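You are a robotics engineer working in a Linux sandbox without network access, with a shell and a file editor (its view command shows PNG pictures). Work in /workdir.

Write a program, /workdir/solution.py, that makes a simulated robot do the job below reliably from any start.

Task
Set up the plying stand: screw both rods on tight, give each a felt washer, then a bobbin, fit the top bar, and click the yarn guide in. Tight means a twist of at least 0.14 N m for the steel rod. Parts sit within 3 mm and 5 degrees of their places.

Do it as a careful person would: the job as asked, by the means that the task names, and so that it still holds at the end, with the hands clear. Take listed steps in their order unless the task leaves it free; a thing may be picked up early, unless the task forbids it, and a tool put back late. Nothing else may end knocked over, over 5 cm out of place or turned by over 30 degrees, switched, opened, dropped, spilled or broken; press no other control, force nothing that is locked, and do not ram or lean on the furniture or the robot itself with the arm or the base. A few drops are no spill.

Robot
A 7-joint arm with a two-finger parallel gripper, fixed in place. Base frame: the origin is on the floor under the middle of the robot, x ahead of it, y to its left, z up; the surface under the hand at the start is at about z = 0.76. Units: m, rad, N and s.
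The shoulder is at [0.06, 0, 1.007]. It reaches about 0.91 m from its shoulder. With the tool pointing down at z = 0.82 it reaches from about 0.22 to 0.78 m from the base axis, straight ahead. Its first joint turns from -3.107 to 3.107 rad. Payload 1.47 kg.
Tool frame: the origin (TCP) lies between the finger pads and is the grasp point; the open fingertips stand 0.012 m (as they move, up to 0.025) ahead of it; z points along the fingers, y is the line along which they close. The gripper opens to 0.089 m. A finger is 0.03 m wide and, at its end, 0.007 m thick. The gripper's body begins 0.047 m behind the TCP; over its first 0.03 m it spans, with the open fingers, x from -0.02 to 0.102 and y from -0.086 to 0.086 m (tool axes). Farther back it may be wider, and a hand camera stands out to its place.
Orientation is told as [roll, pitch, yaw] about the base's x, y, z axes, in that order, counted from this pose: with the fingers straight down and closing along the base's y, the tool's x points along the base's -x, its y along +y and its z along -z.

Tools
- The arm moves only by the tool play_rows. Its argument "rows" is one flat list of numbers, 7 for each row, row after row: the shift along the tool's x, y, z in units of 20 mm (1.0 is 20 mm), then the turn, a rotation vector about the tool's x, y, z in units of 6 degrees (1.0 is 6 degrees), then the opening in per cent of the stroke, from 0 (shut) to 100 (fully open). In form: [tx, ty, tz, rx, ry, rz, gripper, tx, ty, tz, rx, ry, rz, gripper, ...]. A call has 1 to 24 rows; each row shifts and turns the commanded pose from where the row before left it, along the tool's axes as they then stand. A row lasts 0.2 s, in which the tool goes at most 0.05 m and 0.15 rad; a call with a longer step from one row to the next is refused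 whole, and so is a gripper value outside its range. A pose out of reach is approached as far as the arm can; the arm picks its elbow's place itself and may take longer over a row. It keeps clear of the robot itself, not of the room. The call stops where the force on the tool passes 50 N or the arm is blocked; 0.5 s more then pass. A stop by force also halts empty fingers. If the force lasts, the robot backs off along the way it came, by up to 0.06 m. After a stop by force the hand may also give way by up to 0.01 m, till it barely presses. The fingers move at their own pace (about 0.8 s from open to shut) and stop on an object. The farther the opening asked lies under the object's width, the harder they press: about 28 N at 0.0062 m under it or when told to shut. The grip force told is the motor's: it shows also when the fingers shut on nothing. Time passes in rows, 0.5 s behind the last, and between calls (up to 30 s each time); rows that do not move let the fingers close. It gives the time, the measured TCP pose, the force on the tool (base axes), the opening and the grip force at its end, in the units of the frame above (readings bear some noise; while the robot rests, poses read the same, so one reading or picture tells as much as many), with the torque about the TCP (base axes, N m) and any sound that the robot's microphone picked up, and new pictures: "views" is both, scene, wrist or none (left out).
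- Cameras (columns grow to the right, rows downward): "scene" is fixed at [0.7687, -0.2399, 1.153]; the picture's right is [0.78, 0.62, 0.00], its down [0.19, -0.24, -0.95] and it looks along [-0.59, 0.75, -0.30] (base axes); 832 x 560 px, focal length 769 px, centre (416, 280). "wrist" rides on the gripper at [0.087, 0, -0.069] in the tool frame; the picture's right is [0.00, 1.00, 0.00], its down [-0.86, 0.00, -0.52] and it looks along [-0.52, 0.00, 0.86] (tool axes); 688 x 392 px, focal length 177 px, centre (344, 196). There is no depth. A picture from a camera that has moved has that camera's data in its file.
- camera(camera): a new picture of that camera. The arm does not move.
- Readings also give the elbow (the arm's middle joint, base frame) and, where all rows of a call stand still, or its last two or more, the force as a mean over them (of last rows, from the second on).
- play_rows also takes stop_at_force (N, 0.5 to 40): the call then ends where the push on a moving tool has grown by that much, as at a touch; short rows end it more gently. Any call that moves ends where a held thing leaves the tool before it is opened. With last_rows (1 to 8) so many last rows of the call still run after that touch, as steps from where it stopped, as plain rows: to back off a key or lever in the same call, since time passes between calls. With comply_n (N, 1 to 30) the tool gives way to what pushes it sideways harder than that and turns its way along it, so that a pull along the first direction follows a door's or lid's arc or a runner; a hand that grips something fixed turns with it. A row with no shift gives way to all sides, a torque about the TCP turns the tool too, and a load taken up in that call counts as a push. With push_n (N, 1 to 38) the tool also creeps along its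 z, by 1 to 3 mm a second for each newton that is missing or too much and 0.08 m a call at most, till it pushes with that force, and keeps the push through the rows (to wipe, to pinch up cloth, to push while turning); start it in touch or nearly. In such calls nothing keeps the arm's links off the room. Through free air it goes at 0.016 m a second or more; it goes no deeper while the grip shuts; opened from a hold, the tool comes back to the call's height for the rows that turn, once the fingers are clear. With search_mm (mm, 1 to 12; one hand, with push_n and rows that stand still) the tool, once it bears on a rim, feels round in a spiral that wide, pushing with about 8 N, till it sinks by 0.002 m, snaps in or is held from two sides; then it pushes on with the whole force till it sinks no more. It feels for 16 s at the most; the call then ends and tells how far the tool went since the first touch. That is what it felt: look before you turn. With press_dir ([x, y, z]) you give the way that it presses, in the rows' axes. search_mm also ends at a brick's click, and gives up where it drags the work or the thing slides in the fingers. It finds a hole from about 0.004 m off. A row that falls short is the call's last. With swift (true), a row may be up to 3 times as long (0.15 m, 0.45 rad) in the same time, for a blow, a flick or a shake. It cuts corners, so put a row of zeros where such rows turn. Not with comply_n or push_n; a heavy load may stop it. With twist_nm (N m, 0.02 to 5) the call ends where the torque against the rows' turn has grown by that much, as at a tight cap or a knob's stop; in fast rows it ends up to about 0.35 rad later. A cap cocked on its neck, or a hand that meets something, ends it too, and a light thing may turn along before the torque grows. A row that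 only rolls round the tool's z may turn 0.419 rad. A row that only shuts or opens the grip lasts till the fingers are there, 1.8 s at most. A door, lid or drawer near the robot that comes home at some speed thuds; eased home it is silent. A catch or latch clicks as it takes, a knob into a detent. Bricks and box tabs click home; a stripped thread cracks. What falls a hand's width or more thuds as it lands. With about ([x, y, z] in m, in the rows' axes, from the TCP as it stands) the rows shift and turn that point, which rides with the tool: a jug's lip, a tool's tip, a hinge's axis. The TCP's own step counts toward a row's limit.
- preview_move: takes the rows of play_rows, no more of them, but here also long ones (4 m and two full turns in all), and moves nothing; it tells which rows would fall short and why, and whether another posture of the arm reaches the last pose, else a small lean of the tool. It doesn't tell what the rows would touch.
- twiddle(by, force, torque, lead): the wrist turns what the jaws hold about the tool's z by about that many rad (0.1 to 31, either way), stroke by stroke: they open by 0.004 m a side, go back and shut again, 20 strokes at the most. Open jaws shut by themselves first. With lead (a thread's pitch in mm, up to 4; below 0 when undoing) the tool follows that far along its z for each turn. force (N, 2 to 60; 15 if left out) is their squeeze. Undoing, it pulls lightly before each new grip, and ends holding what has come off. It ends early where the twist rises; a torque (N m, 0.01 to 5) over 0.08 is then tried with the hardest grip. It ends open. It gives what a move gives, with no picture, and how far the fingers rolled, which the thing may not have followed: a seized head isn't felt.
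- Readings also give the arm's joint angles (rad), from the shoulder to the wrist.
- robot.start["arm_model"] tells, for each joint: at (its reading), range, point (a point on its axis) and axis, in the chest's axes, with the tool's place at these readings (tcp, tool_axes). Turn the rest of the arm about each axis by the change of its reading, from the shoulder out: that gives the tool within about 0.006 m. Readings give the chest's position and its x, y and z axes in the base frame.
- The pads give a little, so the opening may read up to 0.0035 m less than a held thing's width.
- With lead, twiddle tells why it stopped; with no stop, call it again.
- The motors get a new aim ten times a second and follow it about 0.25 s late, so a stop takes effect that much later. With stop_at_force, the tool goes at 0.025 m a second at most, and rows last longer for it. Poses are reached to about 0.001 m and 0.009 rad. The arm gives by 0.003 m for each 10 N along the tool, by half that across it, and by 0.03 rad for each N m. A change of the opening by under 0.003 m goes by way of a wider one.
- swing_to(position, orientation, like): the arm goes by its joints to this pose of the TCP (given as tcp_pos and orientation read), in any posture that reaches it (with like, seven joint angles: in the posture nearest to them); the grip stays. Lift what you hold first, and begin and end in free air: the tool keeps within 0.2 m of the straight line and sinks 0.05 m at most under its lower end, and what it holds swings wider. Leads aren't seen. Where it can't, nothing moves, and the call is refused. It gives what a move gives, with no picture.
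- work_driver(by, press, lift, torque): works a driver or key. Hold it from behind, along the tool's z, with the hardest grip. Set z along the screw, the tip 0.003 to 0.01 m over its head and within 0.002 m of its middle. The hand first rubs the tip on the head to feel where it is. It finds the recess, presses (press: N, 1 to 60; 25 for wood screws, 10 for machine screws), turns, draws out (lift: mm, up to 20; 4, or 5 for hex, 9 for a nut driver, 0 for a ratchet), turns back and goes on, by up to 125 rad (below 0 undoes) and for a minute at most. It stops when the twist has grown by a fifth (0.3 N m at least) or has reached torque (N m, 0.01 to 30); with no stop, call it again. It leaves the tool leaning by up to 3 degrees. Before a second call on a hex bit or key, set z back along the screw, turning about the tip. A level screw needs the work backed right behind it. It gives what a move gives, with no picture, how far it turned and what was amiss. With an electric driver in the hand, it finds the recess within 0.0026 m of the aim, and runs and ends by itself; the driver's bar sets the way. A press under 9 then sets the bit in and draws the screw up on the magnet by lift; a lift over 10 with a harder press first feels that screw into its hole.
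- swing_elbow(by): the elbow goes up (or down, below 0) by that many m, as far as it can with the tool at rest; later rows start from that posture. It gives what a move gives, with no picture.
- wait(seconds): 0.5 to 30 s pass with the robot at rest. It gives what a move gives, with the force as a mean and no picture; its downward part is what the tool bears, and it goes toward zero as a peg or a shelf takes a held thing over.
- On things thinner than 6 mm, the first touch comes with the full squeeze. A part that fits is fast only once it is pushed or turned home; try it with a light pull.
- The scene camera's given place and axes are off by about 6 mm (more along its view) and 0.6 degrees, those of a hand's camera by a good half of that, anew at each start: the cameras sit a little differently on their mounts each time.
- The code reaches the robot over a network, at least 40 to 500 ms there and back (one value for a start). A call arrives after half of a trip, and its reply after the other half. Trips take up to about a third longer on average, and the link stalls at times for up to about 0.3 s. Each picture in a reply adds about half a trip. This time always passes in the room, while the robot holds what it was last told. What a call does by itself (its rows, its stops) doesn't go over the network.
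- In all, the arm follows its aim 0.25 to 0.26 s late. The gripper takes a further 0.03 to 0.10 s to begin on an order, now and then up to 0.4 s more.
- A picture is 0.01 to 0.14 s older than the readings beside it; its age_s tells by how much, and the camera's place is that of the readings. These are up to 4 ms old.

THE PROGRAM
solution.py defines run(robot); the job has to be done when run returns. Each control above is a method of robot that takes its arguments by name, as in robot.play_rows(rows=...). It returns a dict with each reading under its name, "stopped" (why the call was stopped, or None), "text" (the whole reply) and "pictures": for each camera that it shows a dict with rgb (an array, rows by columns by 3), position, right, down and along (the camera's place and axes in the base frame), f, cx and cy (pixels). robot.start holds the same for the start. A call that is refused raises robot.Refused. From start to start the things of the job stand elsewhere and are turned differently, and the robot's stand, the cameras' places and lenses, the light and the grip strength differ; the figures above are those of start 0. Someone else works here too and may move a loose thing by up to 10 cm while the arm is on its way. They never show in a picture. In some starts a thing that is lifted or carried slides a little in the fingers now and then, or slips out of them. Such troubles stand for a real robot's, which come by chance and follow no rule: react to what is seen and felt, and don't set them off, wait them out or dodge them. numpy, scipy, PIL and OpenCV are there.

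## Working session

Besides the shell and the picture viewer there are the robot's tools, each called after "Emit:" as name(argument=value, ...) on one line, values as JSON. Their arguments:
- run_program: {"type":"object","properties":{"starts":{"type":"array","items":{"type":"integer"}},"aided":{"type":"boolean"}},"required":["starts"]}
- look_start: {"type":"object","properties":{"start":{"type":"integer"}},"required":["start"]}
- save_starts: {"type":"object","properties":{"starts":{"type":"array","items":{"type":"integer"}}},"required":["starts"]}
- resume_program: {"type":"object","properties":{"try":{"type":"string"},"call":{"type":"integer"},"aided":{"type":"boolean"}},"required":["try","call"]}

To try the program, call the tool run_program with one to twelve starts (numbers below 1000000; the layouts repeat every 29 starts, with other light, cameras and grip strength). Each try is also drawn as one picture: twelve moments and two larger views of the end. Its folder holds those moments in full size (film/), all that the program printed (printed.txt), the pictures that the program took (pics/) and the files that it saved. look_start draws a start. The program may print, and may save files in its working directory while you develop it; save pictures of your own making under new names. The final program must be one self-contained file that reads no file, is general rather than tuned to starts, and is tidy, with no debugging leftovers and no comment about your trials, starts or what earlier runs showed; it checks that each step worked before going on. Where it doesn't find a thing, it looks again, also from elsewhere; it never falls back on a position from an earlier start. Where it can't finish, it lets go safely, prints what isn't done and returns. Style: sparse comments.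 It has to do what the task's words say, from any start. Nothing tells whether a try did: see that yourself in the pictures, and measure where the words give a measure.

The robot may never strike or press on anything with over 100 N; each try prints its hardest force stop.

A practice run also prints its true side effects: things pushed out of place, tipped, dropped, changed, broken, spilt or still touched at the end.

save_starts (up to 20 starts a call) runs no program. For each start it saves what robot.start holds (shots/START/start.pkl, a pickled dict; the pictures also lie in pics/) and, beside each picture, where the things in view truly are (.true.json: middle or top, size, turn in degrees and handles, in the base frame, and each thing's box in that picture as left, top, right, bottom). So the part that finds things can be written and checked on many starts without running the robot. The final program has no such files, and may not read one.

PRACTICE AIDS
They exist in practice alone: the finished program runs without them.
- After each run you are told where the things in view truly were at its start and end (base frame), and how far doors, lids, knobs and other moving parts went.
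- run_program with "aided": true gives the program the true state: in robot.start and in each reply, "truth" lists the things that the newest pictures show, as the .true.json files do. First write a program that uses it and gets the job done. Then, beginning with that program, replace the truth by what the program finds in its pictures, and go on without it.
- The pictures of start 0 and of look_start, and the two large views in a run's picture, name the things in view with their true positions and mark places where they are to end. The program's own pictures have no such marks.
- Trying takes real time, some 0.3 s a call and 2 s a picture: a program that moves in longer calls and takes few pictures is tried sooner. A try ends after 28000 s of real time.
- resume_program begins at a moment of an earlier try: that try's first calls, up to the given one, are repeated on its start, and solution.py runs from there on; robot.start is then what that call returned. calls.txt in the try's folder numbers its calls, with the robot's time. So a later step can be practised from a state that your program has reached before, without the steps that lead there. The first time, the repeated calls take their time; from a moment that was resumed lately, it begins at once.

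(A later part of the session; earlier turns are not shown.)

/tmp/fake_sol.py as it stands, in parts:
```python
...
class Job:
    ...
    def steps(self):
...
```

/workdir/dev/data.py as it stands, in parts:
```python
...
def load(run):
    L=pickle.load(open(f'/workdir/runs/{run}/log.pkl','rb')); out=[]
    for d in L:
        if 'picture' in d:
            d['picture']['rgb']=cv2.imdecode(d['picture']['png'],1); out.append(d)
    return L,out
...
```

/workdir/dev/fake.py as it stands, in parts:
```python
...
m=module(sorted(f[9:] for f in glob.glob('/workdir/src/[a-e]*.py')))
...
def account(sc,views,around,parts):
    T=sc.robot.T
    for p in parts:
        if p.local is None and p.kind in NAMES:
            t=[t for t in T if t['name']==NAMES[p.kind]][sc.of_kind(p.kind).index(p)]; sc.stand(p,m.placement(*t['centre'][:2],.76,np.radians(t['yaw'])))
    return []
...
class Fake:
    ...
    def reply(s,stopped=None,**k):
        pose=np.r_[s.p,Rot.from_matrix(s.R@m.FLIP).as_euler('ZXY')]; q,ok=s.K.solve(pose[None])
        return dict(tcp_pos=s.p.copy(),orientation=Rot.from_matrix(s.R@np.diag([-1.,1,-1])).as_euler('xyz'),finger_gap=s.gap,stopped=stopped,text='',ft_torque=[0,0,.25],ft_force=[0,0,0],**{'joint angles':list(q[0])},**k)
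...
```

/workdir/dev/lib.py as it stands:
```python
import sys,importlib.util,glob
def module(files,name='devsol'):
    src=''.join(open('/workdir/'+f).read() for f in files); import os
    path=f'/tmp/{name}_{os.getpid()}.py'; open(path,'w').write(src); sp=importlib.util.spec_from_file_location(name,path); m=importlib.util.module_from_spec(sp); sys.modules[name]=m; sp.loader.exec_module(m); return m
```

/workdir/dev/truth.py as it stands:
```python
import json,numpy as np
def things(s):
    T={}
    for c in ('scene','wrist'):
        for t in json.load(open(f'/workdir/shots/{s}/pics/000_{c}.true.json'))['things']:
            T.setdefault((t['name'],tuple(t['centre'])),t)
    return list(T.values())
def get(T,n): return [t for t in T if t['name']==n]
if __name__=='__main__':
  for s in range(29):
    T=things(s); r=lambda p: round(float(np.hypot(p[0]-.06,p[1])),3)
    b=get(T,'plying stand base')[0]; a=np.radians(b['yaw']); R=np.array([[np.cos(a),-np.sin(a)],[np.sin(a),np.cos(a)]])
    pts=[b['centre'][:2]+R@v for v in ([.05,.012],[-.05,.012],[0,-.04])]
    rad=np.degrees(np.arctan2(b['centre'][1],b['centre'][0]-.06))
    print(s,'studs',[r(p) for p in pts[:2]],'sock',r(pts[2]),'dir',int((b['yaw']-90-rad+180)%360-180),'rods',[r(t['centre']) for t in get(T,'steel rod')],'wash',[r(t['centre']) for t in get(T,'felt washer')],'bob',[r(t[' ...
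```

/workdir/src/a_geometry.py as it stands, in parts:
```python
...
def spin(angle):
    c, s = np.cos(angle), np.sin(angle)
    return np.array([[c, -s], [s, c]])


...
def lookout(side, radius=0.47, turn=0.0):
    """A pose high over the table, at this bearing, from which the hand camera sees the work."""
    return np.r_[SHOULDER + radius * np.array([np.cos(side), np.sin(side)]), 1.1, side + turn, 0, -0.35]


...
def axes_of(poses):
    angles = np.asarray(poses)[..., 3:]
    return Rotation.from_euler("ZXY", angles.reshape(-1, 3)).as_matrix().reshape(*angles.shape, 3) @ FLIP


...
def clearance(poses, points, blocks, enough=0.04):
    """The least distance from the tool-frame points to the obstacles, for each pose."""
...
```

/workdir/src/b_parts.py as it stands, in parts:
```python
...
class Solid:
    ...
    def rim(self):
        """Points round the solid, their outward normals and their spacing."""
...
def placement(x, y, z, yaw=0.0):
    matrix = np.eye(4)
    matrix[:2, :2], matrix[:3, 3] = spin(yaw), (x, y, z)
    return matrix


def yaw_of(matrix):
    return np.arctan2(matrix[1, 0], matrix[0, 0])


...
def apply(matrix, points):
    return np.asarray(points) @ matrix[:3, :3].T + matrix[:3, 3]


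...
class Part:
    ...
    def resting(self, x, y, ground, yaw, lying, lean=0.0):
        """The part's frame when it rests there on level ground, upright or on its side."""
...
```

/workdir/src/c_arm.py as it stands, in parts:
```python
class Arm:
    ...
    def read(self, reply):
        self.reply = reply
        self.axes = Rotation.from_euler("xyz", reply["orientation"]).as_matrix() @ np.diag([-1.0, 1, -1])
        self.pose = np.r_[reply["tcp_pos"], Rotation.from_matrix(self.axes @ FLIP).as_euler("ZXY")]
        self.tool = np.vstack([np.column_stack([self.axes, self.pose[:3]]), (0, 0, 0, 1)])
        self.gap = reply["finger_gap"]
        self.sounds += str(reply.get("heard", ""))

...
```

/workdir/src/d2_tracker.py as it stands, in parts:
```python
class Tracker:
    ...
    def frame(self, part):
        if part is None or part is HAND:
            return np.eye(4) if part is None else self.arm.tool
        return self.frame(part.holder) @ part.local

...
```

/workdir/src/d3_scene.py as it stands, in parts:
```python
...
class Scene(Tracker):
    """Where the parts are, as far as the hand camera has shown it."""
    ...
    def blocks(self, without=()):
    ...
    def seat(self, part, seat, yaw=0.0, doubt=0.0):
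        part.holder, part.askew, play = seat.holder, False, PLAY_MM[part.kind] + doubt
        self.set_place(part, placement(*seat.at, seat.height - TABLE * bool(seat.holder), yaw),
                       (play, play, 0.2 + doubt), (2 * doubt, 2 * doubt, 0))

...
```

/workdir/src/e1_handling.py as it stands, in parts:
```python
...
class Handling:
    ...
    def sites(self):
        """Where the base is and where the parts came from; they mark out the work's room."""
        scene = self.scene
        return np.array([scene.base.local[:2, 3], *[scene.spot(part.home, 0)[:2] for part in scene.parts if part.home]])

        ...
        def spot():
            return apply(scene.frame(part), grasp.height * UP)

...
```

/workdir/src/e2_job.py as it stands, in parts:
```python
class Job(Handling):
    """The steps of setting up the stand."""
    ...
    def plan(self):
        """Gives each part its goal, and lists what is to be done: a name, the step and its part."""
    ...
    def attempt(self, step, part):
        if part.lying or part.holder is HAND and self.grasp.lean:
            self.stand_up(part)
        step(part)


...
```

Emit:
run_program(starts=[214,215,218,220,223], aided=true)

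```text
start 214: the program ran to its end; ended at 752 s after 378 calls; force stops 0; side effects: none; picture: runs/033_start214/film.png
truly, at the start (base frame, m): plying stand base middle [0.55, 0.472, 0.779], turned -44.0 degrees; felt washer middle [0.677, 0.305, 0.789], turned -43.0 degrees; plying bobbin middle [0.37, 0.514, 0.81], turned 127.0 degrees; felt washer middle [0.727, 0.258, 0.789], turned -43.0 degrees; plying bobbin middle [0.416, 0.605, 0.81], turned 105.0 degrees; top bar middle [0.425, 0.359, 0.767], turned -162.0 degrees; steel rod middle [0.721, 0.346, 0.856], turned -43.0 degrees; steel rod middle [0.765, 0.305, 0.856], turned -43.0 degrees; yarn guide middle [0.661, 0.238, 0.81], turned -43.0 degrees
truly, at the end (base frame, m): plying stand base middle [0.55, 0.472, 0.779], turned -44.0 degrees; plying bobbin middle [0.598, 0.449, 0.861], turned -143.0 degrees; plying bobbin middle [0.525, 0.518, 0.861], turned 178.0 degrees; top bar middle [0.561, 0.483, 0.931], turned 136.0 degrees; steel rod middle [0.597, 0.449, 0.867], turned 64.0 degrees; steel rod middle [0.525, 0.518, 0.867], turned 49.0 degrees; yarn guide middle [0.525, 0.446, 0.821], turned -26.0 degrees; parts board middle [0.702, 0.281, 0.775], turned -43.0 degrees
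truly, parts that move: ball winder crank turns from 0 (shut) to 360 (open) degrees: 0 at the start, 0 to 0 on the way, 0 at the end; ball winder chuck turns from 0 (shut) to 360 (open) degrees: 0 at the start, 0 to 0 on the way, 0 at the end; ball winder guide arm turns from 0 (shut) to 75 (open) degrees: 0 at the start, 0 to 0 on the way, 0 at the end
The plying stand is set up.

start 215: the program ran to its end; ended at 764 s after 436 calls; force stops 0; side effects: none; picture: runs/033_start215/film.png
truly, at the start (base frame, m): plying stand base middle [0.489, 0.41, 0.779], turned 39.0 degrees; felt washer middle [0.58, 0.309, 0.789], turned -46.0 degrees; plying bobbin middle [0.364, 0.523, 0.81], turned -37.0 degrees; felt washer middle [0.628, 0.259, 0.789], turned -46.0 degrees; plying bobbin middle [0.283, 0.636, 0.81], turned 72.0 degrees; top bar middle [0.199, 0.557, 0.767], turned 165.0 degrees; steel rod middle [0.627, 0.347, 0.856], turned -46.0 degrees; steel rod middle [0.668, 0.304, 0.856], turned -46.0 degrees; yarn guide middle [0.561, 0.242, 0.81], turned -46.0 degrees; parts board middle [0.604, 0.284, 0.775], turned -46.0 degrees
truly, at the end (base frame, m): plying stand base middle [0.488, 0.41, 0.779], turned 39.0 degrees; felt washer middle [0.517, 0.454, 0.808], turned -50.0 degrees; plying bobbin middle [0.516, 0.453, 0.861], turned 99.0 degrees; felt washer middle [0.439, 0.389, 0.808], turned 98.0 degrees; plying bobbin middle [0.44, 0.39, 0.861], turned -142.0 degrees; top bar middle [0.186, 0.495, 0.771], turned 172.0 degrees; steel rod middle [0.517, 0.454, 0.867], turned 163.0 degrees; steel rod middle [0.44, 0.39, 0.867], turned 106.0 degrees; yarn guide middle [0.561, 0.242, 0.81], turned -46.0 degrees;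 parts board middle [0.604, 0.284, 0.775], turned -46.0 degrees
truly, parts that move: ball winder crank turns from 0 (shut) to 360 (open) degrees: 0 at the start, 0 to 0 on the way, 0 at the end; ball winder chuck turns from 0 (shut) to 360 (open) degrees: 0 at the start, 0 to 0 on the way, 0 at the end; ball winder guide arm turns from 0 (shut) to 75 (open) degrees: 0 at the start, 0 to 0 on the way, 0 at the end
Trouble with the top bar: the bar has slipped.
Trouble with the top bar: the fingers missed the bar.
Trouble with the top bar: the fingers missed the bar.
Trouble with the top bar: the fingers missed the bar.
Trouble with the top bar: the fingers missed the bar.
Trouble with the top bar: no way to take the bar to its place.
Trouble with the top bar: the fingers missed the bar.
Trouble with the top bar: the fingers missed the bar.
Trouble with the top bar: the fingers missed the bar.
Not done: the top bar, the yarn guide

start 218: the program ran to its end; ended at 603 s after 335 calls; force stops 0; side effects: none; picture: runs/033_start218/film.png
truly, at the start (base frame, m): plying stand base middle [0.492, 0.474, 0.779], turned -47.0 degrees; felt washer middle [0.558, 0.304, 0.789], turned -63.0 degrees; plying bobbin middle [0.314, 0.565, 0.81], turned 14.0 degrees; felt washer middle [0.59, 0.243, 0.789], turned -63.0 degrees; plying bobbin middle [0.244, 0.659, 0.81], turned 44.0 degrees; top bar middle [0.391, 0.66, 0.767], turned 157.0 degrees; steel rod middle [0.613, 0.327, 0.856], turned -63.0 degrees; steel rod middle [0.641, 0.274, 0.856], turned -63.0 degrees; yarn guide middle [0.52, 0.246, 0.81], turned -63.0 degrees; parts board middle [0.574, 0.273, 0.775], turned -63.0 degrees
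truly, at the end (base frame, m): plying stand base middle [0.492, 0.473, 0.779], turned -48.0 degrees; plying bobbin middle [0.538, 0.447, 0.861], turned -139.0 degrees; plying bobbin middle [0.47, 0.521, 0.861], turned 11.0 degrees; top bar middle [0.503, 0.484, 0.931], turned 132.0 degrees; steel rod middle [0.47, 0.521, 0.867], turned 127.0 degrees; steel rod middle [0.537, 0.447, 0.867], turned 5.0 degrees; yarn guide middle [0.465, 0.449, 0.821], turned -47.0 degrees; parts board middle [0.573, 0.273, 0.775], turned -63.0 degrees
truly, parts that move: ball winder crank turns from 0 (shut) to 360 (open) degrees: 0 at the start, 0 to 0 on the way, 0 at the end; ball winder chuck turns from 0 (shut) to 360 (open) degrees: 0 at the start, 0 to 0 on the way, 0 at the end; ball winder guide arm turns from 0 (shut) to 75 (open) degrees: 0 at the start, 0 to 0 on the way, 0 at the end
The plying stand is set up.

start 220: the program ran to its end; ended at 606 s after 344 calls; force stops 0; side effects: none; picture: runs/033_start220/film.png
truly, at the start (base frame, m): plying stand base middle [0.425, 0.34, 0.779], turned 31.0 degrees; felt washer middle [0.632, 0.217, 0.789], turned -32.0 degrees; plying bobbin middle [0.266, 0.457, 0.81], turned -69.0 degrees; felt washer middle [0.691, 0.18, 0.789], turned -32.0 degrees; plying bobbin middle [0.616, 0.323, 0.81], turned 141.0 degrees; top bar middle [0.543, 0.511, 0.767], turned -51.0 degrees; steel rod middle [0.668, 0.265, 0.856], turned -32.0 degrees; steel rod middle [0.719, 0.233, 0.856], turned -32.0 degrees; yarn guide middle [0.63, 0.147, 0.81], turned -32.0 degrees
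truly, at the end (base frame, m): plying stand base middle [0.425, 0.34, 0.779], turned 31.0 degrees; plying bobbin middle [0.373, 0.329, 0.861], turned -114.0 degrees; plying bobbin middle [0.459, 0.38, 0.861], turned 146.0 degrees; top bar middle [0.496, 0.456, 0.767], turned -49.0 degrees; steel rod middle [0.46, 0.379, 0.867], turned 174.0 degrees; steel rod middle [0.374, 0.328, 0.867], turned 140.0 degrees; yarn guide middle [0.63, 0.147, 0.81], turned -32.0 degrees; parts board middle [0.662, 0.198, 0.775], turned -32.0 degrees; ball winder crank middle [0.799, 0.276, 0.823], turned to 0.0 degrees (shut 0.0, open 360.0)
truly, parts that move: ball winder crank turns from 0 (shut) to 360 (open) degrees: 0 at the start, 0 to 0 on the way, 0 at the end; ball winder chuck turns from 0 (shut) to 360 (open) degrees: 0 at the start, 0 to 0 on the way, 0 at the end
Trouble with the top bar: the bar is not where it was.
Trouble with the top bar: no way to take the bar to its place.
Trouble with the top bar: no way to take the bar to its place.
Trouble with the top bar: no way to take the bar to its place.
Trouble with the top bar: no way to take the bar to its place.
Trouble with the top bar: no way to take the bar to its place.
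Trouble with the top bar: no way to take the bar to its place.
Trouble with the top bar: no way to take the bar to its place.
Trouble with the top bar: no way to take the bar to its place.
Not done: the top bar, the yarn guide

start 223: the program ran to its end; ended at 669 s after 321 calls; force stops 0; side effects: none; picture: runs/033_start223/film.png
truly, at the start (base frame, m): plying stand base middle [0.448, 0.438, 0.779], turned -68.0 degrees; felt washer middle [0.539, 0.229, 0.789], turned -40.0 degrees; plying bobbin middle [0.283, 0.37, 0.81], turned 51.0 degrees; felt washer middle [0.591, 0.184, 0.789], turned -40.0 degrees; plying bobbin middle [0.303, 0.609, 0.81], turned -100.0 degrees; top bar middle [0.24, 0.489, 0.767], turned 83.0 degrees; steel rod middle [0.581, 0.272, 0.856], turned -40.0 degrees; steel rod middle [0.627, 0.233, 0.856], turned -40.0 degrees; yarn guide middle [0.526, 0.161, 0.81], turned -40.0 degrees; parts board middle [0.565, 0.206, 0.775], turned -40.0 degrees; ball winder crank middle [0.728, 0.347, 0.823], turned to 0.0 degrees (shut 0.0, open 360.0)
truly, at the end (base frame, m): plying stand base middle [0.447, 0.438, 0.779], turned -68.0 degrees; plying bobbin middle [0.444, 0.489, 0.861], turned 100.0 degrees; plying bobbin middle [0.481, 0.397, 0.861], turned 15.0 degrees; top bar middle [0.462, 0.444, 0.931], turned -68.0 degrees; steel rod middle [0.444, 0.49, 0.867], turned -166.0 degrees; steel rod middle [0.481, 0.397, 0.867], turned -173.0 degrees; yarn guide middle [0.414, 0.424, 0.821], turned 112.0 degrees; parts board middle [0.564, 0.206, 0.775], turned -40.0 degrees; ball winder crank middle [0.728, 0.347, 0.823], turned to 0.0 degrees (shut 0.0, open 360.0)
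truly, parts that move: ball winder crank turns from 0 (shut) to 360 (open) degrees: 0 at the start, 0 to 0 on the way, 0 at the end; ball winder chuck turns from 0 (shut) to 360 (open) degrees: 0 at the start, 0 to 0 on the way, 0 at the end; ball winder guide arm turns from 0 (shut) to 75 (open) degrees: 0 at the start, 0 to 0 on the way, 0 at the end
The plying stand is set up.
```

```bash
cd /workdir && grep -n "##" runs/033_start215/trace.txt | grep -v "^[0-9]*:   ##   " | head; grep -n "left the tool\|thud" runs/033_start215/trace.txt | cut -c1-260; echo; for r in $(ls runs | cut -c1-3 | sort -u); do n=$(ls -d runs/${r}_* | wc -l); echo "run $r ($n): $(cat runs/${r}_*/printed.txt | grep -c 'Not done') not done; $(for d in runs/${r}_*; do grep '^Trouble' $d/printed.txt | uniq | head -1; done | sed 's/.*: //' | sort | uniq -c | tr '\n' ' ' | tr -s ' ')"; done
```

```text
338:   ## Trouble with the top bar: the bar has slipped.
360:   ## Trouble with the top bar: the fingers missed the bar.
382:   ## Trouble with the top bar: the fingers missed the bar.
405:   ## Trouble with the top bar: the fingers missed the bar.
427:   ## Trouble with the top bar: the fingers missed the bar.
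438:   ## Trouble with the top bar: no way to take the bar to its place.
456:   ## Trouble with the top bar: the fingers missed the bar.
476:   ## Trouble with the top bar: the fingers missed the bar.
497:   ## Trouble with the top bar: the fingers missed the bar.
502:   ## Not done: the top bar, the yarn guide
337:295 insert>present>travel t504 [0.1979, 0.5566, 1.0075] [-0.002, -0.004, -0.256] F [0.0, 0.4, -0.1] -0.01 gap 0.0003 q 0.483 1.484 -1.443 heard: thud stopped in row 5: the held thing left the tool; the commanded pose is 

run 002 (1): 0 not done; 
run 004 (1): 0 not done; 
run 005 (1): 0 not done; 
run 006 (1): 0 not done; 
run 007 (1): 0 not done; 
run 008 (1): 0 not done; 
run 009 (1): 0 not done; 
run 010 (1): 0 not done; 
run 011 (12): 0 not done; 
run 012 (6): 0 not done;  6 the arm was stopped on its way. 
run 013 (12): 0 not done;  1 the bar slipped out of the fingers. 1 the bobbin has been moved. 2 the rod does not get tight. 1 the rod is not over its place. 
run 014 (3): 1 not done;  1 the guide is not seen over its place. 
run 015 (6): 3 not done;  2 the arm was stopped on its way. 1 the bobbin slipped out of the fingers. 1 the rod slipped out of the fingers. 
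run 016 (12): 2 not done;  1 the arm was stopped on its way. 1 the bobbin slipped out of the fingers. 1 the guide does not click. 2 the washer does not go on. 
run 017 (10): 0 not done; 
run 018 (8): 0 not done; 
run 019 (6): 0 not done; 
run 020 (12): 2 not done;  1 the arm was stopped on its way. 1 the bar has been moved. 1 the bar is not where it was. 2 the bobbin has been moved. 
run 021 (1): 0 not done; 
run 022 (1): 0 not done; 
run 023 (12): 2 not done;  1 no way to take the bobbin to its place. 2 the bobbin has been moved. 2 the bobbin slipped out of the fingers. 1 the guide does not go on. 
run 024 (12): 0 not done;  1 the bobbin has been moved. 1 the bobbin slipped out of the fingers. 1 the guide has to be taken anew. 
run 025 (10): 0 not done; 
run 026 (12): 2 not done;  1 the bar has been moved. 1 the bar is not where it was. 2 the rod slipped out of the fingers. 
run 027 (1): 0 not done; 
run 028 (6): 1 not done;  1 the bar does not sit down. 1 the bar has been moved. 1 the bobbin has been moved. 1 the bobbin has slipped. 
run 029 (5): 0 not done; 
run 030 (4): 0 not done; 
run 031 (8): 0 not done; 
run 032 (12): 2 not done;  1 the bar has slipped. 2 the bobbin has been moved. 5 the bobbin has slipped. 
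run 033 (5): 2 not done;  1 the bar has slipped. 1 the bar is not where it was. cat: 'runs/002_*/printed.txt': No such file or directory
grep: runs/002_start1/printed.txt: No such file or directory
```

View /workdir/runs/033_start220/film.png

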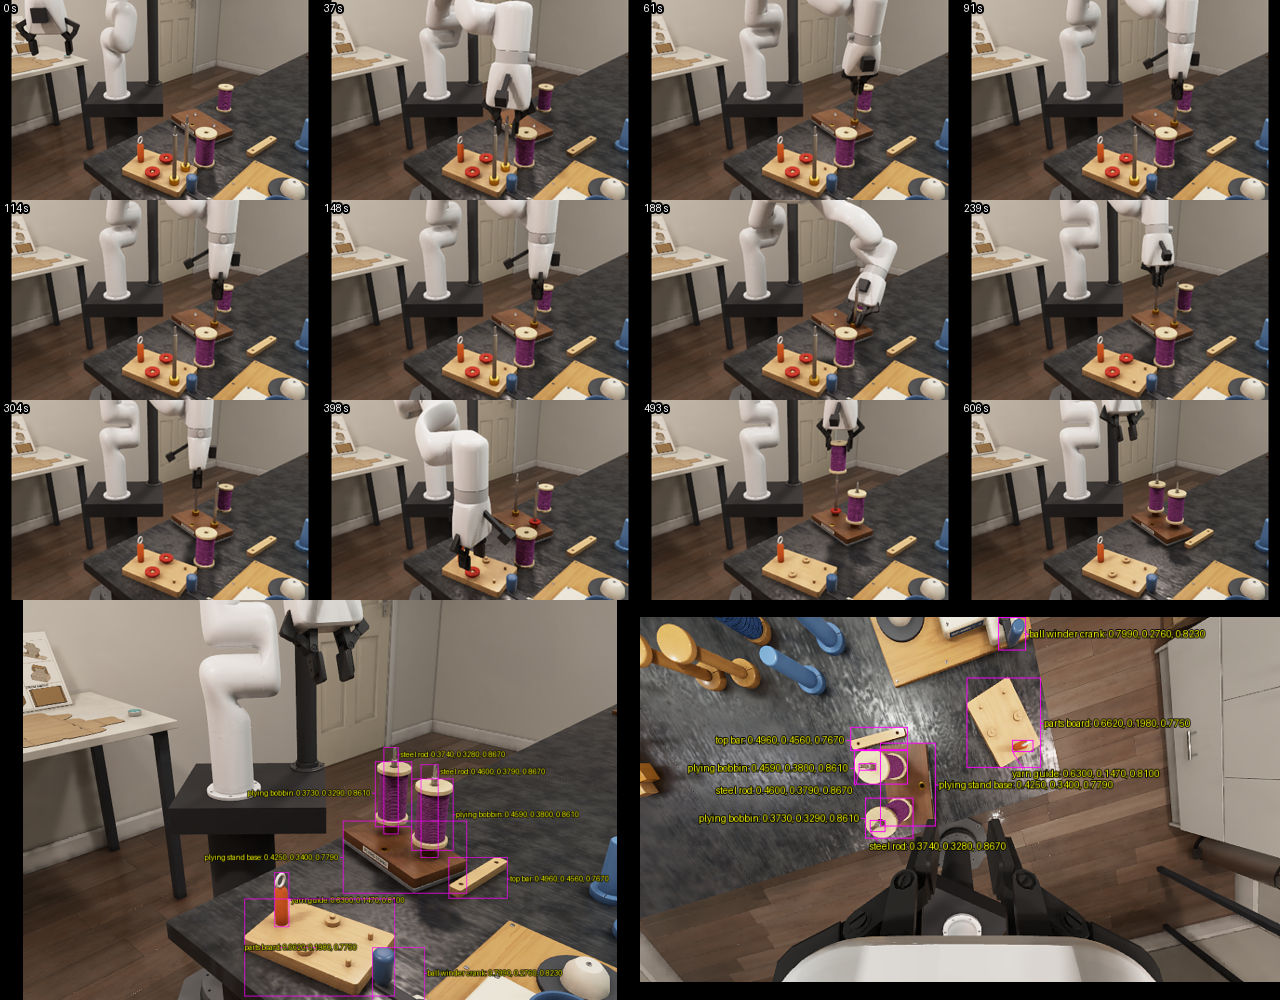

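View /workdir/runs/033_start215/film.png

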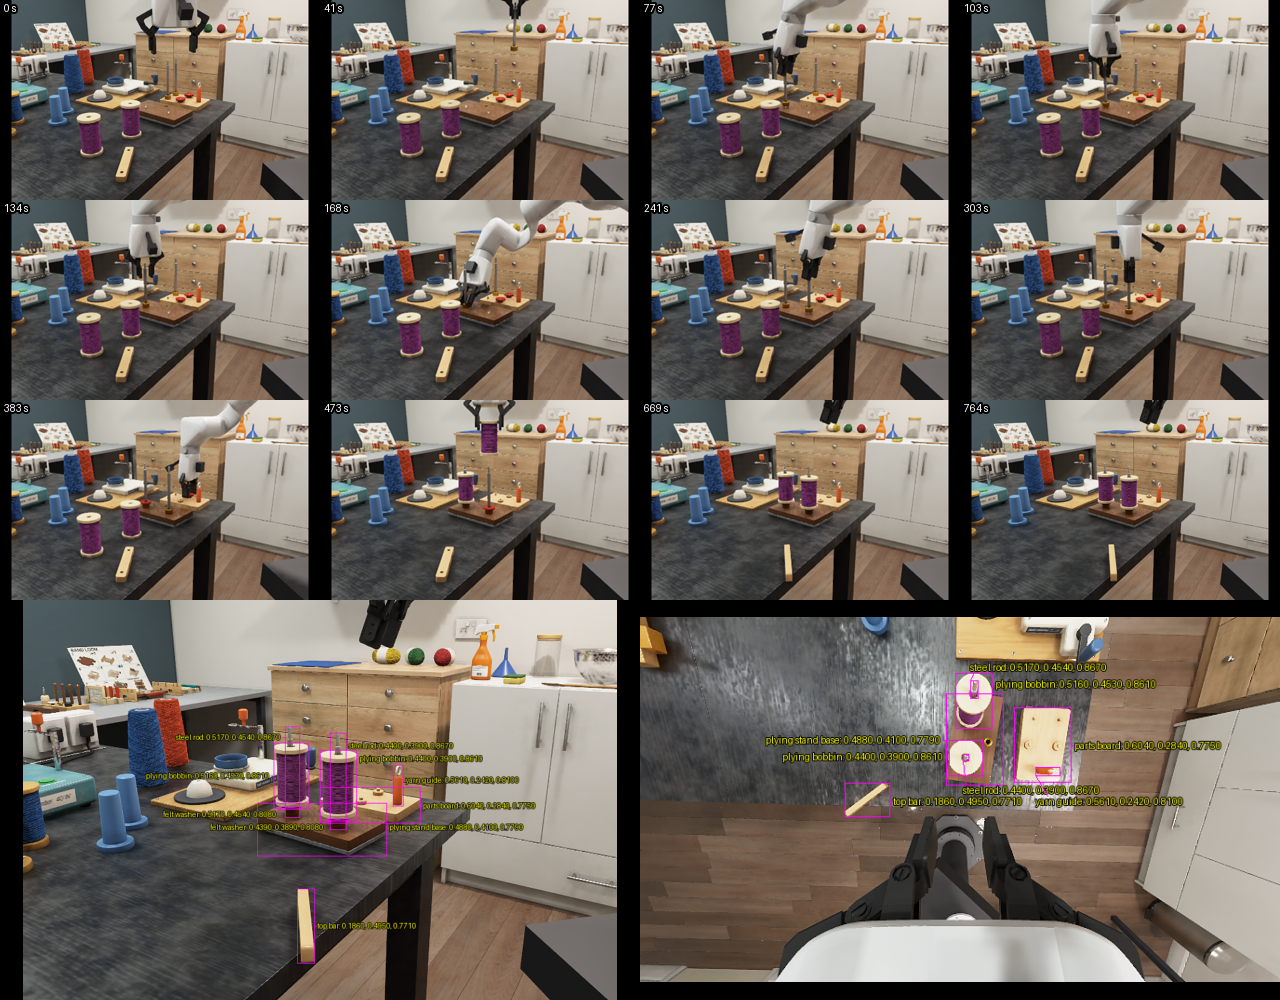

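```bash
cd /workdir && sed -n 322,384p runs/033_start215/trace.txt | cut -c1-200; cat dev/fake.py; cat dev/x_drop2.py
```

```text
283 pick>reach_round>travel t490 [0.4359, 0.3914, 0.9979] [0.0, 0.22, -0.246] F [1.4, -0.1, -0.2] -0.01 gap 0.0764 q 0.319 1.515 -2.138
284 pick>reach_round>travel t493 [0.1969, 0.5561, 0.8244] [-0.004, -0.004, -0.256] F [-0.3, -0.1, 0.2] 0.01 gap 0.0364 q 0.401 1.773 -1.381
285 reach_round>travel>raise_elbow t494 [0.1972, 0.556, 0.8249] [-0.002, -0.004, -0.256] F [-0.2, 0.1, 0.9] 0.04 gap 0.0364 q 0.401 1.773 -1.381 out of reach, approached as far as the arm can: row 1
286 travel>settle>swing t495 [0.1985, 0.5559, 0.8238] [-0.002, -0.004, -0.256] F [0.3, 0.3, 0.2] -0.01 gap 0.0364 q 0.4 1.775 -1.382
287 pick>reach_round>look camera
   ##    bar 0.94 [-0.6 -0.3 -0. ]
288 reach_round>settle>swing t496 [0.1986, 0.5567, 0.824] [-0.002, -0.004, -0.256] F [-0.5, -0.5, 0.6] 0.01 gap 0.0364 q 0.4 1.77 -1.382
289 reach_round>descend>shift t498 [0.1984, 0.5566, 0.7865] [-0.002, -0.004, -0.255] F [-0.7, 0.0, -0.3] 0.02 gap 0.0364 q 0.38 1.785 -1.36
290 pick>reach_round>look camera
   ##    bar 0.95 [-0.6 -0.3 -0. ]
291 pick>reach_round>shift t499 [0.1989, 0.557, 0.7879] [-0.002, -0.004, -0.256] F [-0.3, 0.2, 1.0] -0.01 gap 0.0364 q 0.382 1.784 -1.361
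292 pick>shut>grip t500 [0.1989, 0.557, 0.7878] [-0.002, -0.004, -0.256] F [0.4, -0.2, -0.9] 0.0 gap 0.0223 q 0.382 1.784 -1.361
293 fit>pick>shift t502 [0.1973, 0.5567, 0.8182] [-0.002, -0.004, -0.256] F [0.3, 0.0, -0.2] 0.03 gap 0.0223 q 0.405 1.775 -1.374
294 fit>pick>look camera
   ##    barH 0.91 [-0.9 -0.5  0.1] moved [-0.3 -0.2  0.3]
295 insert>present>travel t504 [0.1979, 0.5566, 1.0075] [-0.002, -0.004, -0.256] F [0.0, 0.4, -0.1] -0.01 gap 0.0003 q 0.483 1.484 -1.443 heard: thud stopped in row 5: the held thing left the tool; th
   ## Trouble with the top bar: the bar has slipped.
296 put_back>let_go>grip t505 [0.198, 0.5566, 1.0075] [-0.002, -0.004, -0.256] F [-0.4, -0.1, 0.0] 0.01 gap 0.0363 q 0.483 1.484 -1.443
297 recover>survey>travel t506 [0.198, 0.5566, 1.0075] [-0.002, -0.004, -0.256] F [0.2, -0.5, 0.6] 0.01 gap 0.0363 q 0.483 1.484 -1.443
298 recover>survey>travel t509 [0.4719, 0.2817, 1.1003] [0.002, 0.352, -1.316] F [0.4, -0.3, -0.4] 0.02 gap 0.0363 q 0.124 1.719 -1.445
299 travel>settle>swing t510 [0.4711, 0.2851, 1.1002] [0.002, 0.351, -1.314] F [-0.2, -0.6, 0.0] 0.0 gap 0.0363 q 0.129 1.716 -1.438
300 recover>survey>swing t511 [0.4711, 0.2851, 1.1002] [0.002, 0.351, -1.314] F [0.0, -0.1, 0.0] 0.03 gap 0.0363 q 0.129 1.716 -1.438
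301 recover>survey camera
302 recover>survey>swing t513 [0.3819, 0.3422, 1.1001] [0.002, 0.351, -2.327] F [0.2, 0.2, 0.5] -0.01 gap 0.0363 q 0.03 2.086 -0.005
303 recover>survey camera
304 recover>survey>swing t516 [0.3195, 0.4273, 1.0996] [-0.002, 0.354, 2.943] F [0.0, 0.2, -0.4] 0.03 gap 0.0363 q 0.054 1.719 1.442
305 recover>survey camera
306 pick>reach_round>travel t528 [0.2032, 0.502, 1.0195] [-0.185, 0.061, -0.517] F [0.3, 0.0, 0.3] 0.01 gap 0.0363 q -0.021 1.482 -1.396
307 pick>reach_round>travel t530 [0.1859, 0.5085, 0.8344] [-0.213, 0.032, -0.158] F [0.0, -0.1, -0.5] 0.02 gap 0.0363 q 0.03 1.742 -1.66
308 travel>settle>swing t531 [0.187, 0.5094, 0.8304] [-0.213, 0.023, -0.159] F [0.5, 0.1, 0.4] 0.01 gap 0.0363 q 0.028 1.742 -1.653
309 pick>reach_round>look camera
   ##    bar 0.47 [-0.4 -5.3  3.3]
310 reach_round>settle>swing t532 [0.1872, 0.507, 0.8301] [-0.211, 0.022, -0.148] F [1.3, 0.3, -0.2] 0.0 gap 0.0363 q 0.075 1.754 -1.646
311 reach_round>descend>shift t535 [0.1884, 0.5078, 0.7929] [-0.213, 0.022, -0.15] F [-0.1, -0.8, 0.3] -0.02 gap 0.0363 q 0.079 1.77 -1.641
312 pick>reach_round>look camera
   ##    bar 0.45 [-0.4 -6.1  1.3]
313 pick>reach_round>shift t536 [0.188, 0.5056, 0.7923] [-0.213, 0.022, -0.15] F [-0.9, -0.2, 1.0] 0.02 gap 0.0363 q 0.079 1.78 -1.641
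314 pick>shut>grip t537 [0.188, 0.5058, 0.7927] [-0.211, 0.022, -0.15] F [-0.1, 1.4, 1.4] 0.01 gap 0.0144 q 0.079 1.78 -1.641
   ## Trouble with the top bar: the fingers missed the bar.
315 put_back>let_go>grip t538 [0.1881, 0.5058, 0.7914] [-0.211, 0.022, -0.15] F [0.4, 0.2, 0.3] 0.01 gap 0.036 q 0.079 1.78 -1.641
316 recover>survey>travel t540 [0.1877, 0.5065, 1.0109] [-0.211, 0.022, -0.15] F [0.5, -0.3, -0.5] 0.01 gap 0.036 q 0.138 1.438 -1.642
317 recover>survey>travel t543 [0.162, 0.5086, 1.0983] [-0.002, 0.35, -1.768] F [0.5, 0.7, 0.3] 0.01 gap 0.036 q 0.187 1.932 -0.03
318 travel>settle>swing t544 [0.162, 0.5097, 1.0998] [-0.002, 0.35, -1.768] F [0.9, 0.7, 0.1] -0.04 gap 0.036 q 0.188 1.925 -0.028
319 recover>survey>swing t545 [0.1621, 0.5097, 1.0996] [-0.002, 0.35, -1.768] F [-0.4, 0.5, 0.6] 0.0 gap 0.036 q 0.063 1.925 -0.012
320 recover>survey camera
321 recover>survey>swing t547 [0.4558, 0.4234, 1.1001] [-0.002, 0.351, -2.325] F [0.7, 0.0, -0.3] -0.01 gap 0.036 q -0.159 1.696 -0.009
322 recover>survey camera
323 recover>survey>swing t550 [0.563, 0.1338, 1.0998] [0.0, 0.346, -2.885] F [-0.1, -0.1, -0.7] 0.03 gap 0.036 q -0.024 1.916 0.007
324 recover>survey camera
325 pick>reach_round>travel t560 [0.1854, 0.4959, 0.9748] [0.227, 0.349, -0.066] F [0.5, 0.3, -0.2] 0.0 gap 0.036 q 0.347 2.018 -2.093
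326 pick>reach_round>travel t562 [0.1855, 0.4954, 0.8296] [0.225, 0.351, -0.065] F [-0.6, -0.5, -0.8] 0.0 gap 0.036 q 0.382 2.173 -2.236
327 travel>settle>swing t563 [0.1857, 0.4953, 0.8285] [0.227, 0.349, -0.066] F [0.4, 0.1, -0.4] 0.02 gap 0.036 q 0.382 2.173 -2.238
328 pick>reach_round>look camera
   ##    bar 0.43 [-0.5  4.7  0.4]
329 reach_round>settle>swing t564 [0.187, 0.4975, 0.8283] [0.225, 0.351, -0.066] F [0.2, -0.1, 0.0] 0.02 gap 0.036 q 0.38 2.162 -2.232
330 reach_round>descend>shift t566 [0.1862, 0.4972, 0.7943] [0.225, 0.351, -0.065] F [-0.5, 0.0, -0.7] -0.04 gap 0.036 q 0.389 2.171 -2.267
331 pick>reach_round>look camera
   ##    bar 0.48 [-0.6  7.  -1.1]
332 pick>reach_round>shift t568 [0.1868, 0.4993, 0.7925] [0.225, 0.349, -0.066] F [0.4, 0.4, 0.2] -0.01 gap 0.036 q 0.387 2.164 -2.264
333 pick>shut>grip t569 [0.1869, 0.4994, 0.7928] [0.225, 0.349, -0.066] F [0.2, 0.1, 0.4] 0.01 gap 0.014 q 0.387 2.164 -2.264
   ## Trouble with the top bar: the fingers missed the bar.
334 put_back>let_go>grip t570 [0.1869, 0.4994, 0.7928] [0.225, 0.349, -0.066] F [0.7, -0.3, 0.8] 0.02 gap 0.0361 q 0.387 2.164 -2.264
335 recover>survey>travel t572 [0.1862, 0.498, 1.0119] [0.225, 0.347, -0.068] F [-0.1, -1.2, -0.9] 0.0 gap 0.0361 q 0.398 1.937 -2.049
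"""Kinematic stand-in for the robot: checks the planning offline (no physics, no pictures)."""
import sys,pickle,numpy as np,os,time,glob
sys.path[:0]=['/workdir/dev']
from truth import things
from lib import module
from scipy.spatial.transform import Rotation as Rot
m=module(sorted(f[9:] for f in glob.glob('/workdir/src/[a-e]*.py')))
NAMES=dict(base='plying stand base',bobbin='plying bobbin', bar='top bar', board='parts board')
def account(sc,views,around,parts):
    T=sc.robot.T
    for p in parts:
        if p.local is None and p.kind in NAMES:
            t=[t for t in T if t['name']==NAMES[p.kind]][sc.of_kind(p.kind).index(p)]; sc.stand(p,m.placement(*t['centre'][:2],.76,np.radians(t['yaw'])))
    return []
m.Scene.account=account; m.Scene.snap=m.Scene.look=lambda s:setattr(s,'view',1); m.Scene.sees=lambda s,p:True; m.Scene.misses=lambda s,p:False; m.Scene.feel=lambda *a:None
class Fake:
    class Refused(Exception): pass
    def __init__(s,n):
        s.start=pickle.load(open(f'/workdir/shots/{n}/start.pkl','rb')); s.T=[t for t in things(n) if 'yaw' in t]
        if not any(t['name']=='parts board' for t in s.T):
            w=[t for t in s.T if t['name']=='felt washer']; s.T.append(dict(w[0],name='parts board',centre=list(np.mean([t['centre'] for t in w],0)),foot_top_z=[.76,.79]))
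        s.p=np.array(s.start['tcp_pos']); s.R=np.diag([-1.,1,-1]); s.gap=.089; s.K=m.Kinematics(s.start); s.time=0
    def reply(s,stopped=None,**k):
        pose=np.r_[s.p,Rot.from_matrix(s.R@m.FLIP).as_euler('ZXY')]; q,ok=s.K.solve(pose[None])
        return dict(tcp_pos=s.p.copy(),orientation=Rot.from_matrix(s.R@np.diag([-1.,1,-1])).as_euler('xyz'),finger_gap=s.gap,stopped=stopped,text='',ft_torque=[0,0,.25],ft_force=[0,0,0],**{'joint angles':list(q[0])},**k)
    def play_rows(s,rows,**k):
        import traceback; st=[f.name for f in traceback.extract_stack()]; P=[]
        for r in np.reshape(rows,(-1,7)):
            assert np.linalg.norm(r[:3])<=2.5 and (np.linalg.norm(r[3:6])*np.radians(6)<=.15 or np.hypot(r[3],r[4])<1e-6),(r,st)
            s.p=s.p+s.R@r[:3]*.02; s.R=s.R@Rot.from_rotvec(r[3:6]*np.radians(6)).as_matrix(); P.append(np.r_[s.p,Rot.from_matrix(s.R@m.FLIP).as_euler('ZXY')]); s.time+=.2
        s.time+=.8; room=s.K.room(np.array(P)).min()
        if room<0: m.print('short %.2f %s'%(room,st[-6:-2]))
        if r[6]>0: s.gap=r[6]*.00089
        elif s.gap>0 and 'grip' in st: s.gap=s.job.grasp.width
        stop=k.get('stop_at_force')==7 or 'twist_nm' in k
        if k.get('stop_at_force')==7: s.p[2]-=.005
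        if 'stop_at_force' in k and 'start_thread' in st and 'lower' in st: s.p[2]+=.023
        return s.reply('x' if stop else None,heard='snap'*('fit_guide' in st and 'lower' in st))
    def swing_to(s,position,orientation,like):
        assert isinstance(like,list)
        s.p=np.array(position); s.R=Rot.from_euler('xyz',orientation).as_matrix()@np.diag([-1.,1,-1]); s.time+=1; return s.reply()
    def swing_elbow(s,by): return s.reply()
    def wait(s,seconds): s.time+=1; return s.reply()
_init=m.Job.__init__
def init(self,r): _init(self,r); r.job=self
m.Job.__init__=init
if __name__=='__main__':
  for n in map(int,sys.argv[1:]):
    t0=time.time(); f=Fake(n); out=[]
    ct=m.Handling.choose_grasp
    def choose(self,part,*a):
        g=ct(self,part,*a); out.append('%s%d%s'%(part.kind[:3],round(np.degrees(g.tilt)),'s'*(g.depth==.011)+'m'*(g.depth==.022))); return g
    m.Handling.choose_grasp=choose; m.print=lambda *a: out.append(a[0].replace('The plying stand is set up.','OK').replace('Trouble with ','!'))
    m.run(f); m.Handling.choose_grasp=ct
    print(n,'side %.0f'%np.degrees(f.job.side),' '.join(out)[:300],'sim %.0f cpu %.0f'%(f.time,time.time()-t0),flush=True)

def _run(robot):
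    job = Job(robot); sc, arm = job.scene, job.arm
    job.survey(sc.parts[:5]); steps = job.plan()
    rng = np.random.default_rng(int(abs(job.side)*1e6)); armed = []
    play = arm.play
    def p2(path, **o):
        if armed and sc.held and len(path) > 4 and _sys._getframe(1).f_code.co_name == 'travel' and np.linalg.norm((path[-1]-path[0])[:2]) > .05:
            armed.clear(); k = int(rng.integers(len(path)//3+1, len(path)))
            ax = axes_of(path); back = ax[:-1].transpose(0, 2, 1); k = int(rng.integers(1, max(2, len(path)-2)))
            rows = np.column_stack([np.einsum("nij,nj->ni", back, np.diff(path[:, :3], axis=0))/.02, Rotation.from_matrix(back@ax[1:]).as_rotvec()/rad(6), (arm.gap+.012)/.00089*(np.arange(1, len(path)) >= k)])
            for a in range(0, len(rows), 24): arm.read(robot.play_rows(rows=rows[a:a+24].ravel().tolist()))
            arm.rest(); arm.grip(0); return True
        return play(path, **o)
    arm.play = p2
    lay = job.lay_out; job.lay_out = lambda *a: (print('LAY OUT'), lay(*a))
    job.tighten = job.run_down = lambda rod: None
    for i in (7, 0, 2, 4):
        name, step, part = steps[i]; armed.append(1)
        if i in (2, 4) and steps[0][2].holder is not sc.base: step = lambda part: (job.pick(part, lambda g: 1), job.present(part.goal, job.side-yaw_of(sc.base.local)), job.let_go())
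        try:
            for k in range(7):
                try:
                    if k:
                        job.recover(part, k)
                        if part.local is not None and not part.holder: print('found', 'lying'*int(part.lying), 'askew'*part.askew, apply(part.local, part.height/2*UP).round(3))
                    job.attempt(step, part); print(name, 'done'); break
                except (Trouble, robot.Refused) as e:
                    print(name, e)
                    if 'no way' in str(e) and k > 1: break
        except Lost as e: print('lost', e)
        job.let_go()
    job.withdraw()
```

```bash
cd /workdir && ls shots | tr '\n' ' ' && cat dev/lib.py | head -30 && cat dev/truth.py && python3 - <<'E'
import json,glob
t=json.load(open(glob.glob('/workdir/shots/17/pics/*wrist*.true.json')[0]))
print(type(t)); print(json.dumps(t)[:1500])
E
```

```text
0 1 10 11 12 13 14 15 16 17 18 19 2 20 21 22 23 24 25 26 27 28 3 4 5 6 7 8 9 import sys,importlib.util,glob
def module(files,name='devsol'):
    src=''.join(open('/workdir/'+f).read() for f in files); import os
    path=f'/tmp/{name}_{os.getpid()}.py'; open(path,'w').write(src); sp=importlib.util.spec_from_file_location(name,path); m=importlib.util.module_from_spec(sp); sys.modules[name]=m; sp.loader.exec_module(m); return m
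import json,numpy as np
def things(s):
    T={}
    for c in ('scene','wrist'):
        for t in json.load(open(f'/workdir/shots/{s}/pics/000_{c}.true.json'))['things']:
            T.setdefault((t['name'],tuple(t['centre'])),t)
    return list(T.values())
def get(T,n): return [t for t in T if t['name']==n]
if __name__=='__main__':
  for s in range(29):
    T=things(s); r=lambda p: round(float(np.hypot(p[0]-.06,p[1])),3)
    b=get(T,'plying stand base')[0]; a=np.radians(b['yaw']); R=np.array([[np.cos(a),-np.sin(a)],[np.sin(a),np.cos(a)]])
    pts=[b['centre'][:2]+R@v for v in ([.05,.012],[-.05,.012],[0,-.04])]
    rad=np.degrees(np.arctan2(b['centre'][1],b['centre'][0]-.06))
    print(s,'studs',[r(p) for p in pts[:2]],'sock',r(pts[2]),'dir',int((b['yaw']-90-rad+180)%360-180),'rods',[r(t['centre']) for t in get(T,'steel rod')],'wash',[r(t['centre']) for t in get(T,'felt washer')],'bob',[r(t['centre']) for t in get(T,'plying bobbin')],'bar',r(get(T,'top bar')[0]['centre']))
<class 'dict'>
{"time_s": 0.0, "things": [{"name": "plying stand base", "centre": [0.425, 0.34, 0.779], "size": [0.2, 0.11, 0.038], "yaw": 31.0, "tilt": 0, "foot_top_z": [0.76, 0.798], "box": [443, 97, 515, 197]}, {"name": "felt washer", "centre": [0.632, 0.217, 0.789], "size": [0.038, 0.038, 0.006], "yaw": -32.0, "tilt": 0, "foot_top_z": [0.786, 0.792], "box": [404, 220, 418, 231]}, {"name": "plying bobbin", "centre": [0.266, 0.457, 0.81], "size": [0.058, 0.058, 0.1], "yaw": -69.0, "tilt": 0, "foot_top_z": [0.76, 0.86], "box": [552, 38, 670, 88]}, {"name": "felt washer", "centre": [0.691, 0.18, 0.789], "size": [0.038, 0.038, 0.006], "yaw": -32.0, "tilt": 0, "foot_top_z": [0.786, 0.792], "box": [389, 235, 402, 245]}, {"name": "plying bobbin", "centre": [0.616, 0.323, 0.81], "size": [0.058, 0.058, 0.1],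 "yaw": 141.0, "tilt": 0, "foot_top_z": [0.76, 0.86], "box": [435, 207, 477, 248]}, {"name": "top bar", "centre": [0.543, 0.511, 0.767], "size": [0.136, 0.022, 0.014], "yaw": -51.0, "tilt": 0, "foot_top_z": [0.76, 0.774], "box": [495, 178, 556, 211]}, {"name": "steel rod", "centre": [0.668, 0.265, 0.856], "size": [0.025, 0.025, 0.156], "yaw": -32.0, "tilt": 0, "foot_top_z": [0.778, 0.934]}, {"name": "steel rod", "centre": [0.719, 0.233, 0.856], "size": [0.025, 0.025, 0.156], "yaw": -32.0, "tilt": 0, "foot_top_z": [0.778, 0.934]}, {"name": "yarn guide", "centre": [0.63, 0.147, 0.81], "size": [0.021, 0.018, 0.092], "yaw": -32.0, "tilt": 0, "foot_top_z": [0.764, 0.856], "box": [383, 220, 395, 243
```

```bash
cd /workdir && cat > dev/mc.py <<'E'
"""Offline: how often a moved or fallen part leaves the planner without a way. mc.py CASE SAMPLES layouts..."""
import sys,time,pickle; sys.path[:0]=['/workdir/dev']
from fake import *
case,count=sys.argv[1],int(sys.argv[2])
INDEX=dict(rod=(0,1),washer=(2,3),bobbin=(4,5),bar=(6,),guide=(7,))
def gap(sc,part):
    pts=np.vstack([m.apply(part.local,np.column_stack([np.tile(s.rim()[0],(6,1)),np.repeat(np.linspace(s.low,s.high,6),len(s.rim()[0]))])) for s in part.solids])
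    return m.clearance(np.array([0,0,0,0,0,0.]),pts@m.FLIP,[b[:6]+[b[6]+.05] for b in sc.blocks((part,))],.2)
res=[]
for n in map(int,sys.argv[3:]):
    rng=np.random.default_rng(n); m.print=lambda *a:None
    for k in range(count):
        f=Fake(n); job=m.Job(f); sc=job.scene
        m.Scene.account(sc,None,None,sc.parts[:5]); steps=job.plan(); f.p=m.lookout(job.side)[:3]; f.R=m.axes_of(m.lookout(job.side)); job.arm.read(f.reply())
        how,kind=case.split('-'); i=rng.choice(INDEX[kind])
        for _,_,p in steps[:i]: sc.seat(p,p.goal)
        name,step,part=steps[i]; home=sc.frame(part).copy(); out=m.spin(job.side)[:,0]; front=(job.sites()@out).min()-.05
        while True:
            d=rng.normal(size=2); d/=np.linalg.norm(d); part.holder=None
            if how=='moved':
                part.local=m.placement(*(home[:2,3]+d*rng.uniform(.04,.1)),.76,m.yaw_of(home)); ok=gap(sc,part)>.005
            else:
                t=max(0,rng.uniform(-.5,1)); p0=home[:2,3]*(1-t)+t*sc.spot(part.goal,0)[:2]; yaw=rng.uniform(-np.pi,np.pi); ok=False
                for r in np.arange(0,rng.uniform(.02,.15),.002):
                    last=part.local; part.local=part.resting(*(p0+d*r),.76,yaw,kind in ('rod','bobbin','guide'))
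                    if gap(sc,part)>0: ok=True
                    elif ok: part.local=last; break
            c=m.apply(part.local,part.height/2*m.UP)
            if ok and c[:2]@out>front: break
        g=float(gap(sc,part)); t0=time.time(); job.run_down=job.tighten=lambda r:None; verdict='ok'; frame=part.local.copy()
        try:
            for tries in range(getattr(m,'MC_TRIES',4)):
                try: job.attempt(step,part); verdict='ok'; break
                except m.Trouble as e:
                    verdict=str(e)
                    if 'no way' in verdict or 'no free' in verdict: break
        except Exception as e: raise
        res.append((n,i,verdict,frame))
        if verdict!='ok': print(n,i,verdict,c.round(3),'r %.2f'%np.linalg.norm(c[:2]-m.SHOULDER),'gap %.0f'%(1000*g),'beyond %.0f'%(1000*(c[:2]@out-(job.sites()@out).max())),'%.1fs'%(time.time()-t0),flush=True)
print(case,sum(r[2]!='ok' for r in res),'of',len(res))
E
export OMP_NUM_THREADS=1; time (python3 dev/mc.py moved-bar 6 $(seq 0 28) > /tmp/a.txt 2>&1 & python3 dev/mc.py moved-bobbin 4 $(seq 0 28) > /tmp/b.txt 2>&1; wait); cat /tmp/a.txt /tmp/b.txt
```

```text
3 6 no way to take the bar to its place [0.176 0.865 0.767] r 0.87 gap 200 beyond 19 0.4s
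13 6 no way to take the bar to its place [0.518 0.764 0.767] r 0.89 gap 159 beyond 79 0.4s
13 6 no way to take the bar to its place [0.608 0.669 0.767] r 0.86 gap 73 beyond 60 0.4s
13 6 no way to take the bar to its place [0.584 0.72  0.767] r 0.89 gap 112 beyond 86 0.6s
13 6 no way to take the bar to its place [0.484 0.751 0.767] r 0.86 gap 160 beyond 48 0.5s
15 6 no way to take the bar to its place [0.482 0.692 0.767] r 0.81 gap 95 beyond 83 0.6s
15 6 no way to take the bar to its place [0.434 0.706 0.767] r 0.80 gap 90 beyond 63 0.5s
15 6 no way to take the bar to its place [0.481 0.695 0.767] r 0.81 gap 97 beyond 84 0.5s
17 6 no way to take the bar to its place [0.507 0.435 0.767] r 0.62 gap 6 beyond -74 0.5s
moved-bar 9 of 174
18 5 no way to take the bobbin to its place [0.408 0.746 0.81 ] r 0.82 gap 106 beyond 58 0.6s
18 5 no way to take the bobbin to its place [0.463 0.736 0.81 ] r 0.84 gap 106 beyond 83 0.7s
25 4 no way to take the bobbin to its place [0.504 0.676 0.81 ] r 0.81 gap 142 beyond 75 0.3s
moved-bobbin 3 of 116
real	4m26.237s
user	7m29.082s
sys	0m2.849s
```

```bash
cd /workdir && cat dev/moves.py; export OMP_NUM_THREADS=1; python3 dev/moves.py 01 02 033 2>&1 | tail -30
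```

```text
import sys,pickle,numpy as np
for run in sys.argv[1:]:
    L=pickle.load(open(f'/workdir/runs/{run}/log.pkl','rb')); last={}; out=[]
    for d in L:
        T=d.get('truth') or []
        for t in T:
            if t['name'] in ('plying stand base','parts board','top bar','plying bobbin') and t['foot_top_z'][0]<.763:
                p=np.r_[t['centre'][:2],t['yaw']]; seen=last.setdefault(t['name'],[])
                if seen and min(np.linalg.norm(p[:2]-q[:2]) for q in seen)>.004 and not (t['name']=='plying bobbin' and len(seen)<2): out.append('%d %s %s %s -> %s'%(d['n'],'>'.join(d['stack'][-5:]),t['name'],seen[-1],p))
                if not seen or min(np.linalg.norm(p[:2]-q[:2]) for q in seen)>.004: seen.append(p)
    sl=[l.split()[2]+':'+l[l.index('['):].strip().replace(' ',' ') for l in open(f'/workdir/runs/{run}/trace.txt') if 'held' in l and '##' in l and (np.linalg.norm(np.array(l[l.index('[')+1:l.index(']')].split(),float))>1.8 or int(float(l.split()[-1]))>3)]
    print(run,out,sl)
Traceback (most recent call last):
  File "/workdir/dev/moves.py", line 3, in <module>
    L=pickle.load(open(f'/workdir/runs/{run}/log.pkl','rb')); last={}; out=[]
                  ~~~~^^^^^^^^^^^^^^^^^^^^^^^^^^^^^^^^^^^^^
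FileNotFoundError: [Errno 2] No such file or directory: '/workdir/runs/01/log.pkl'
```

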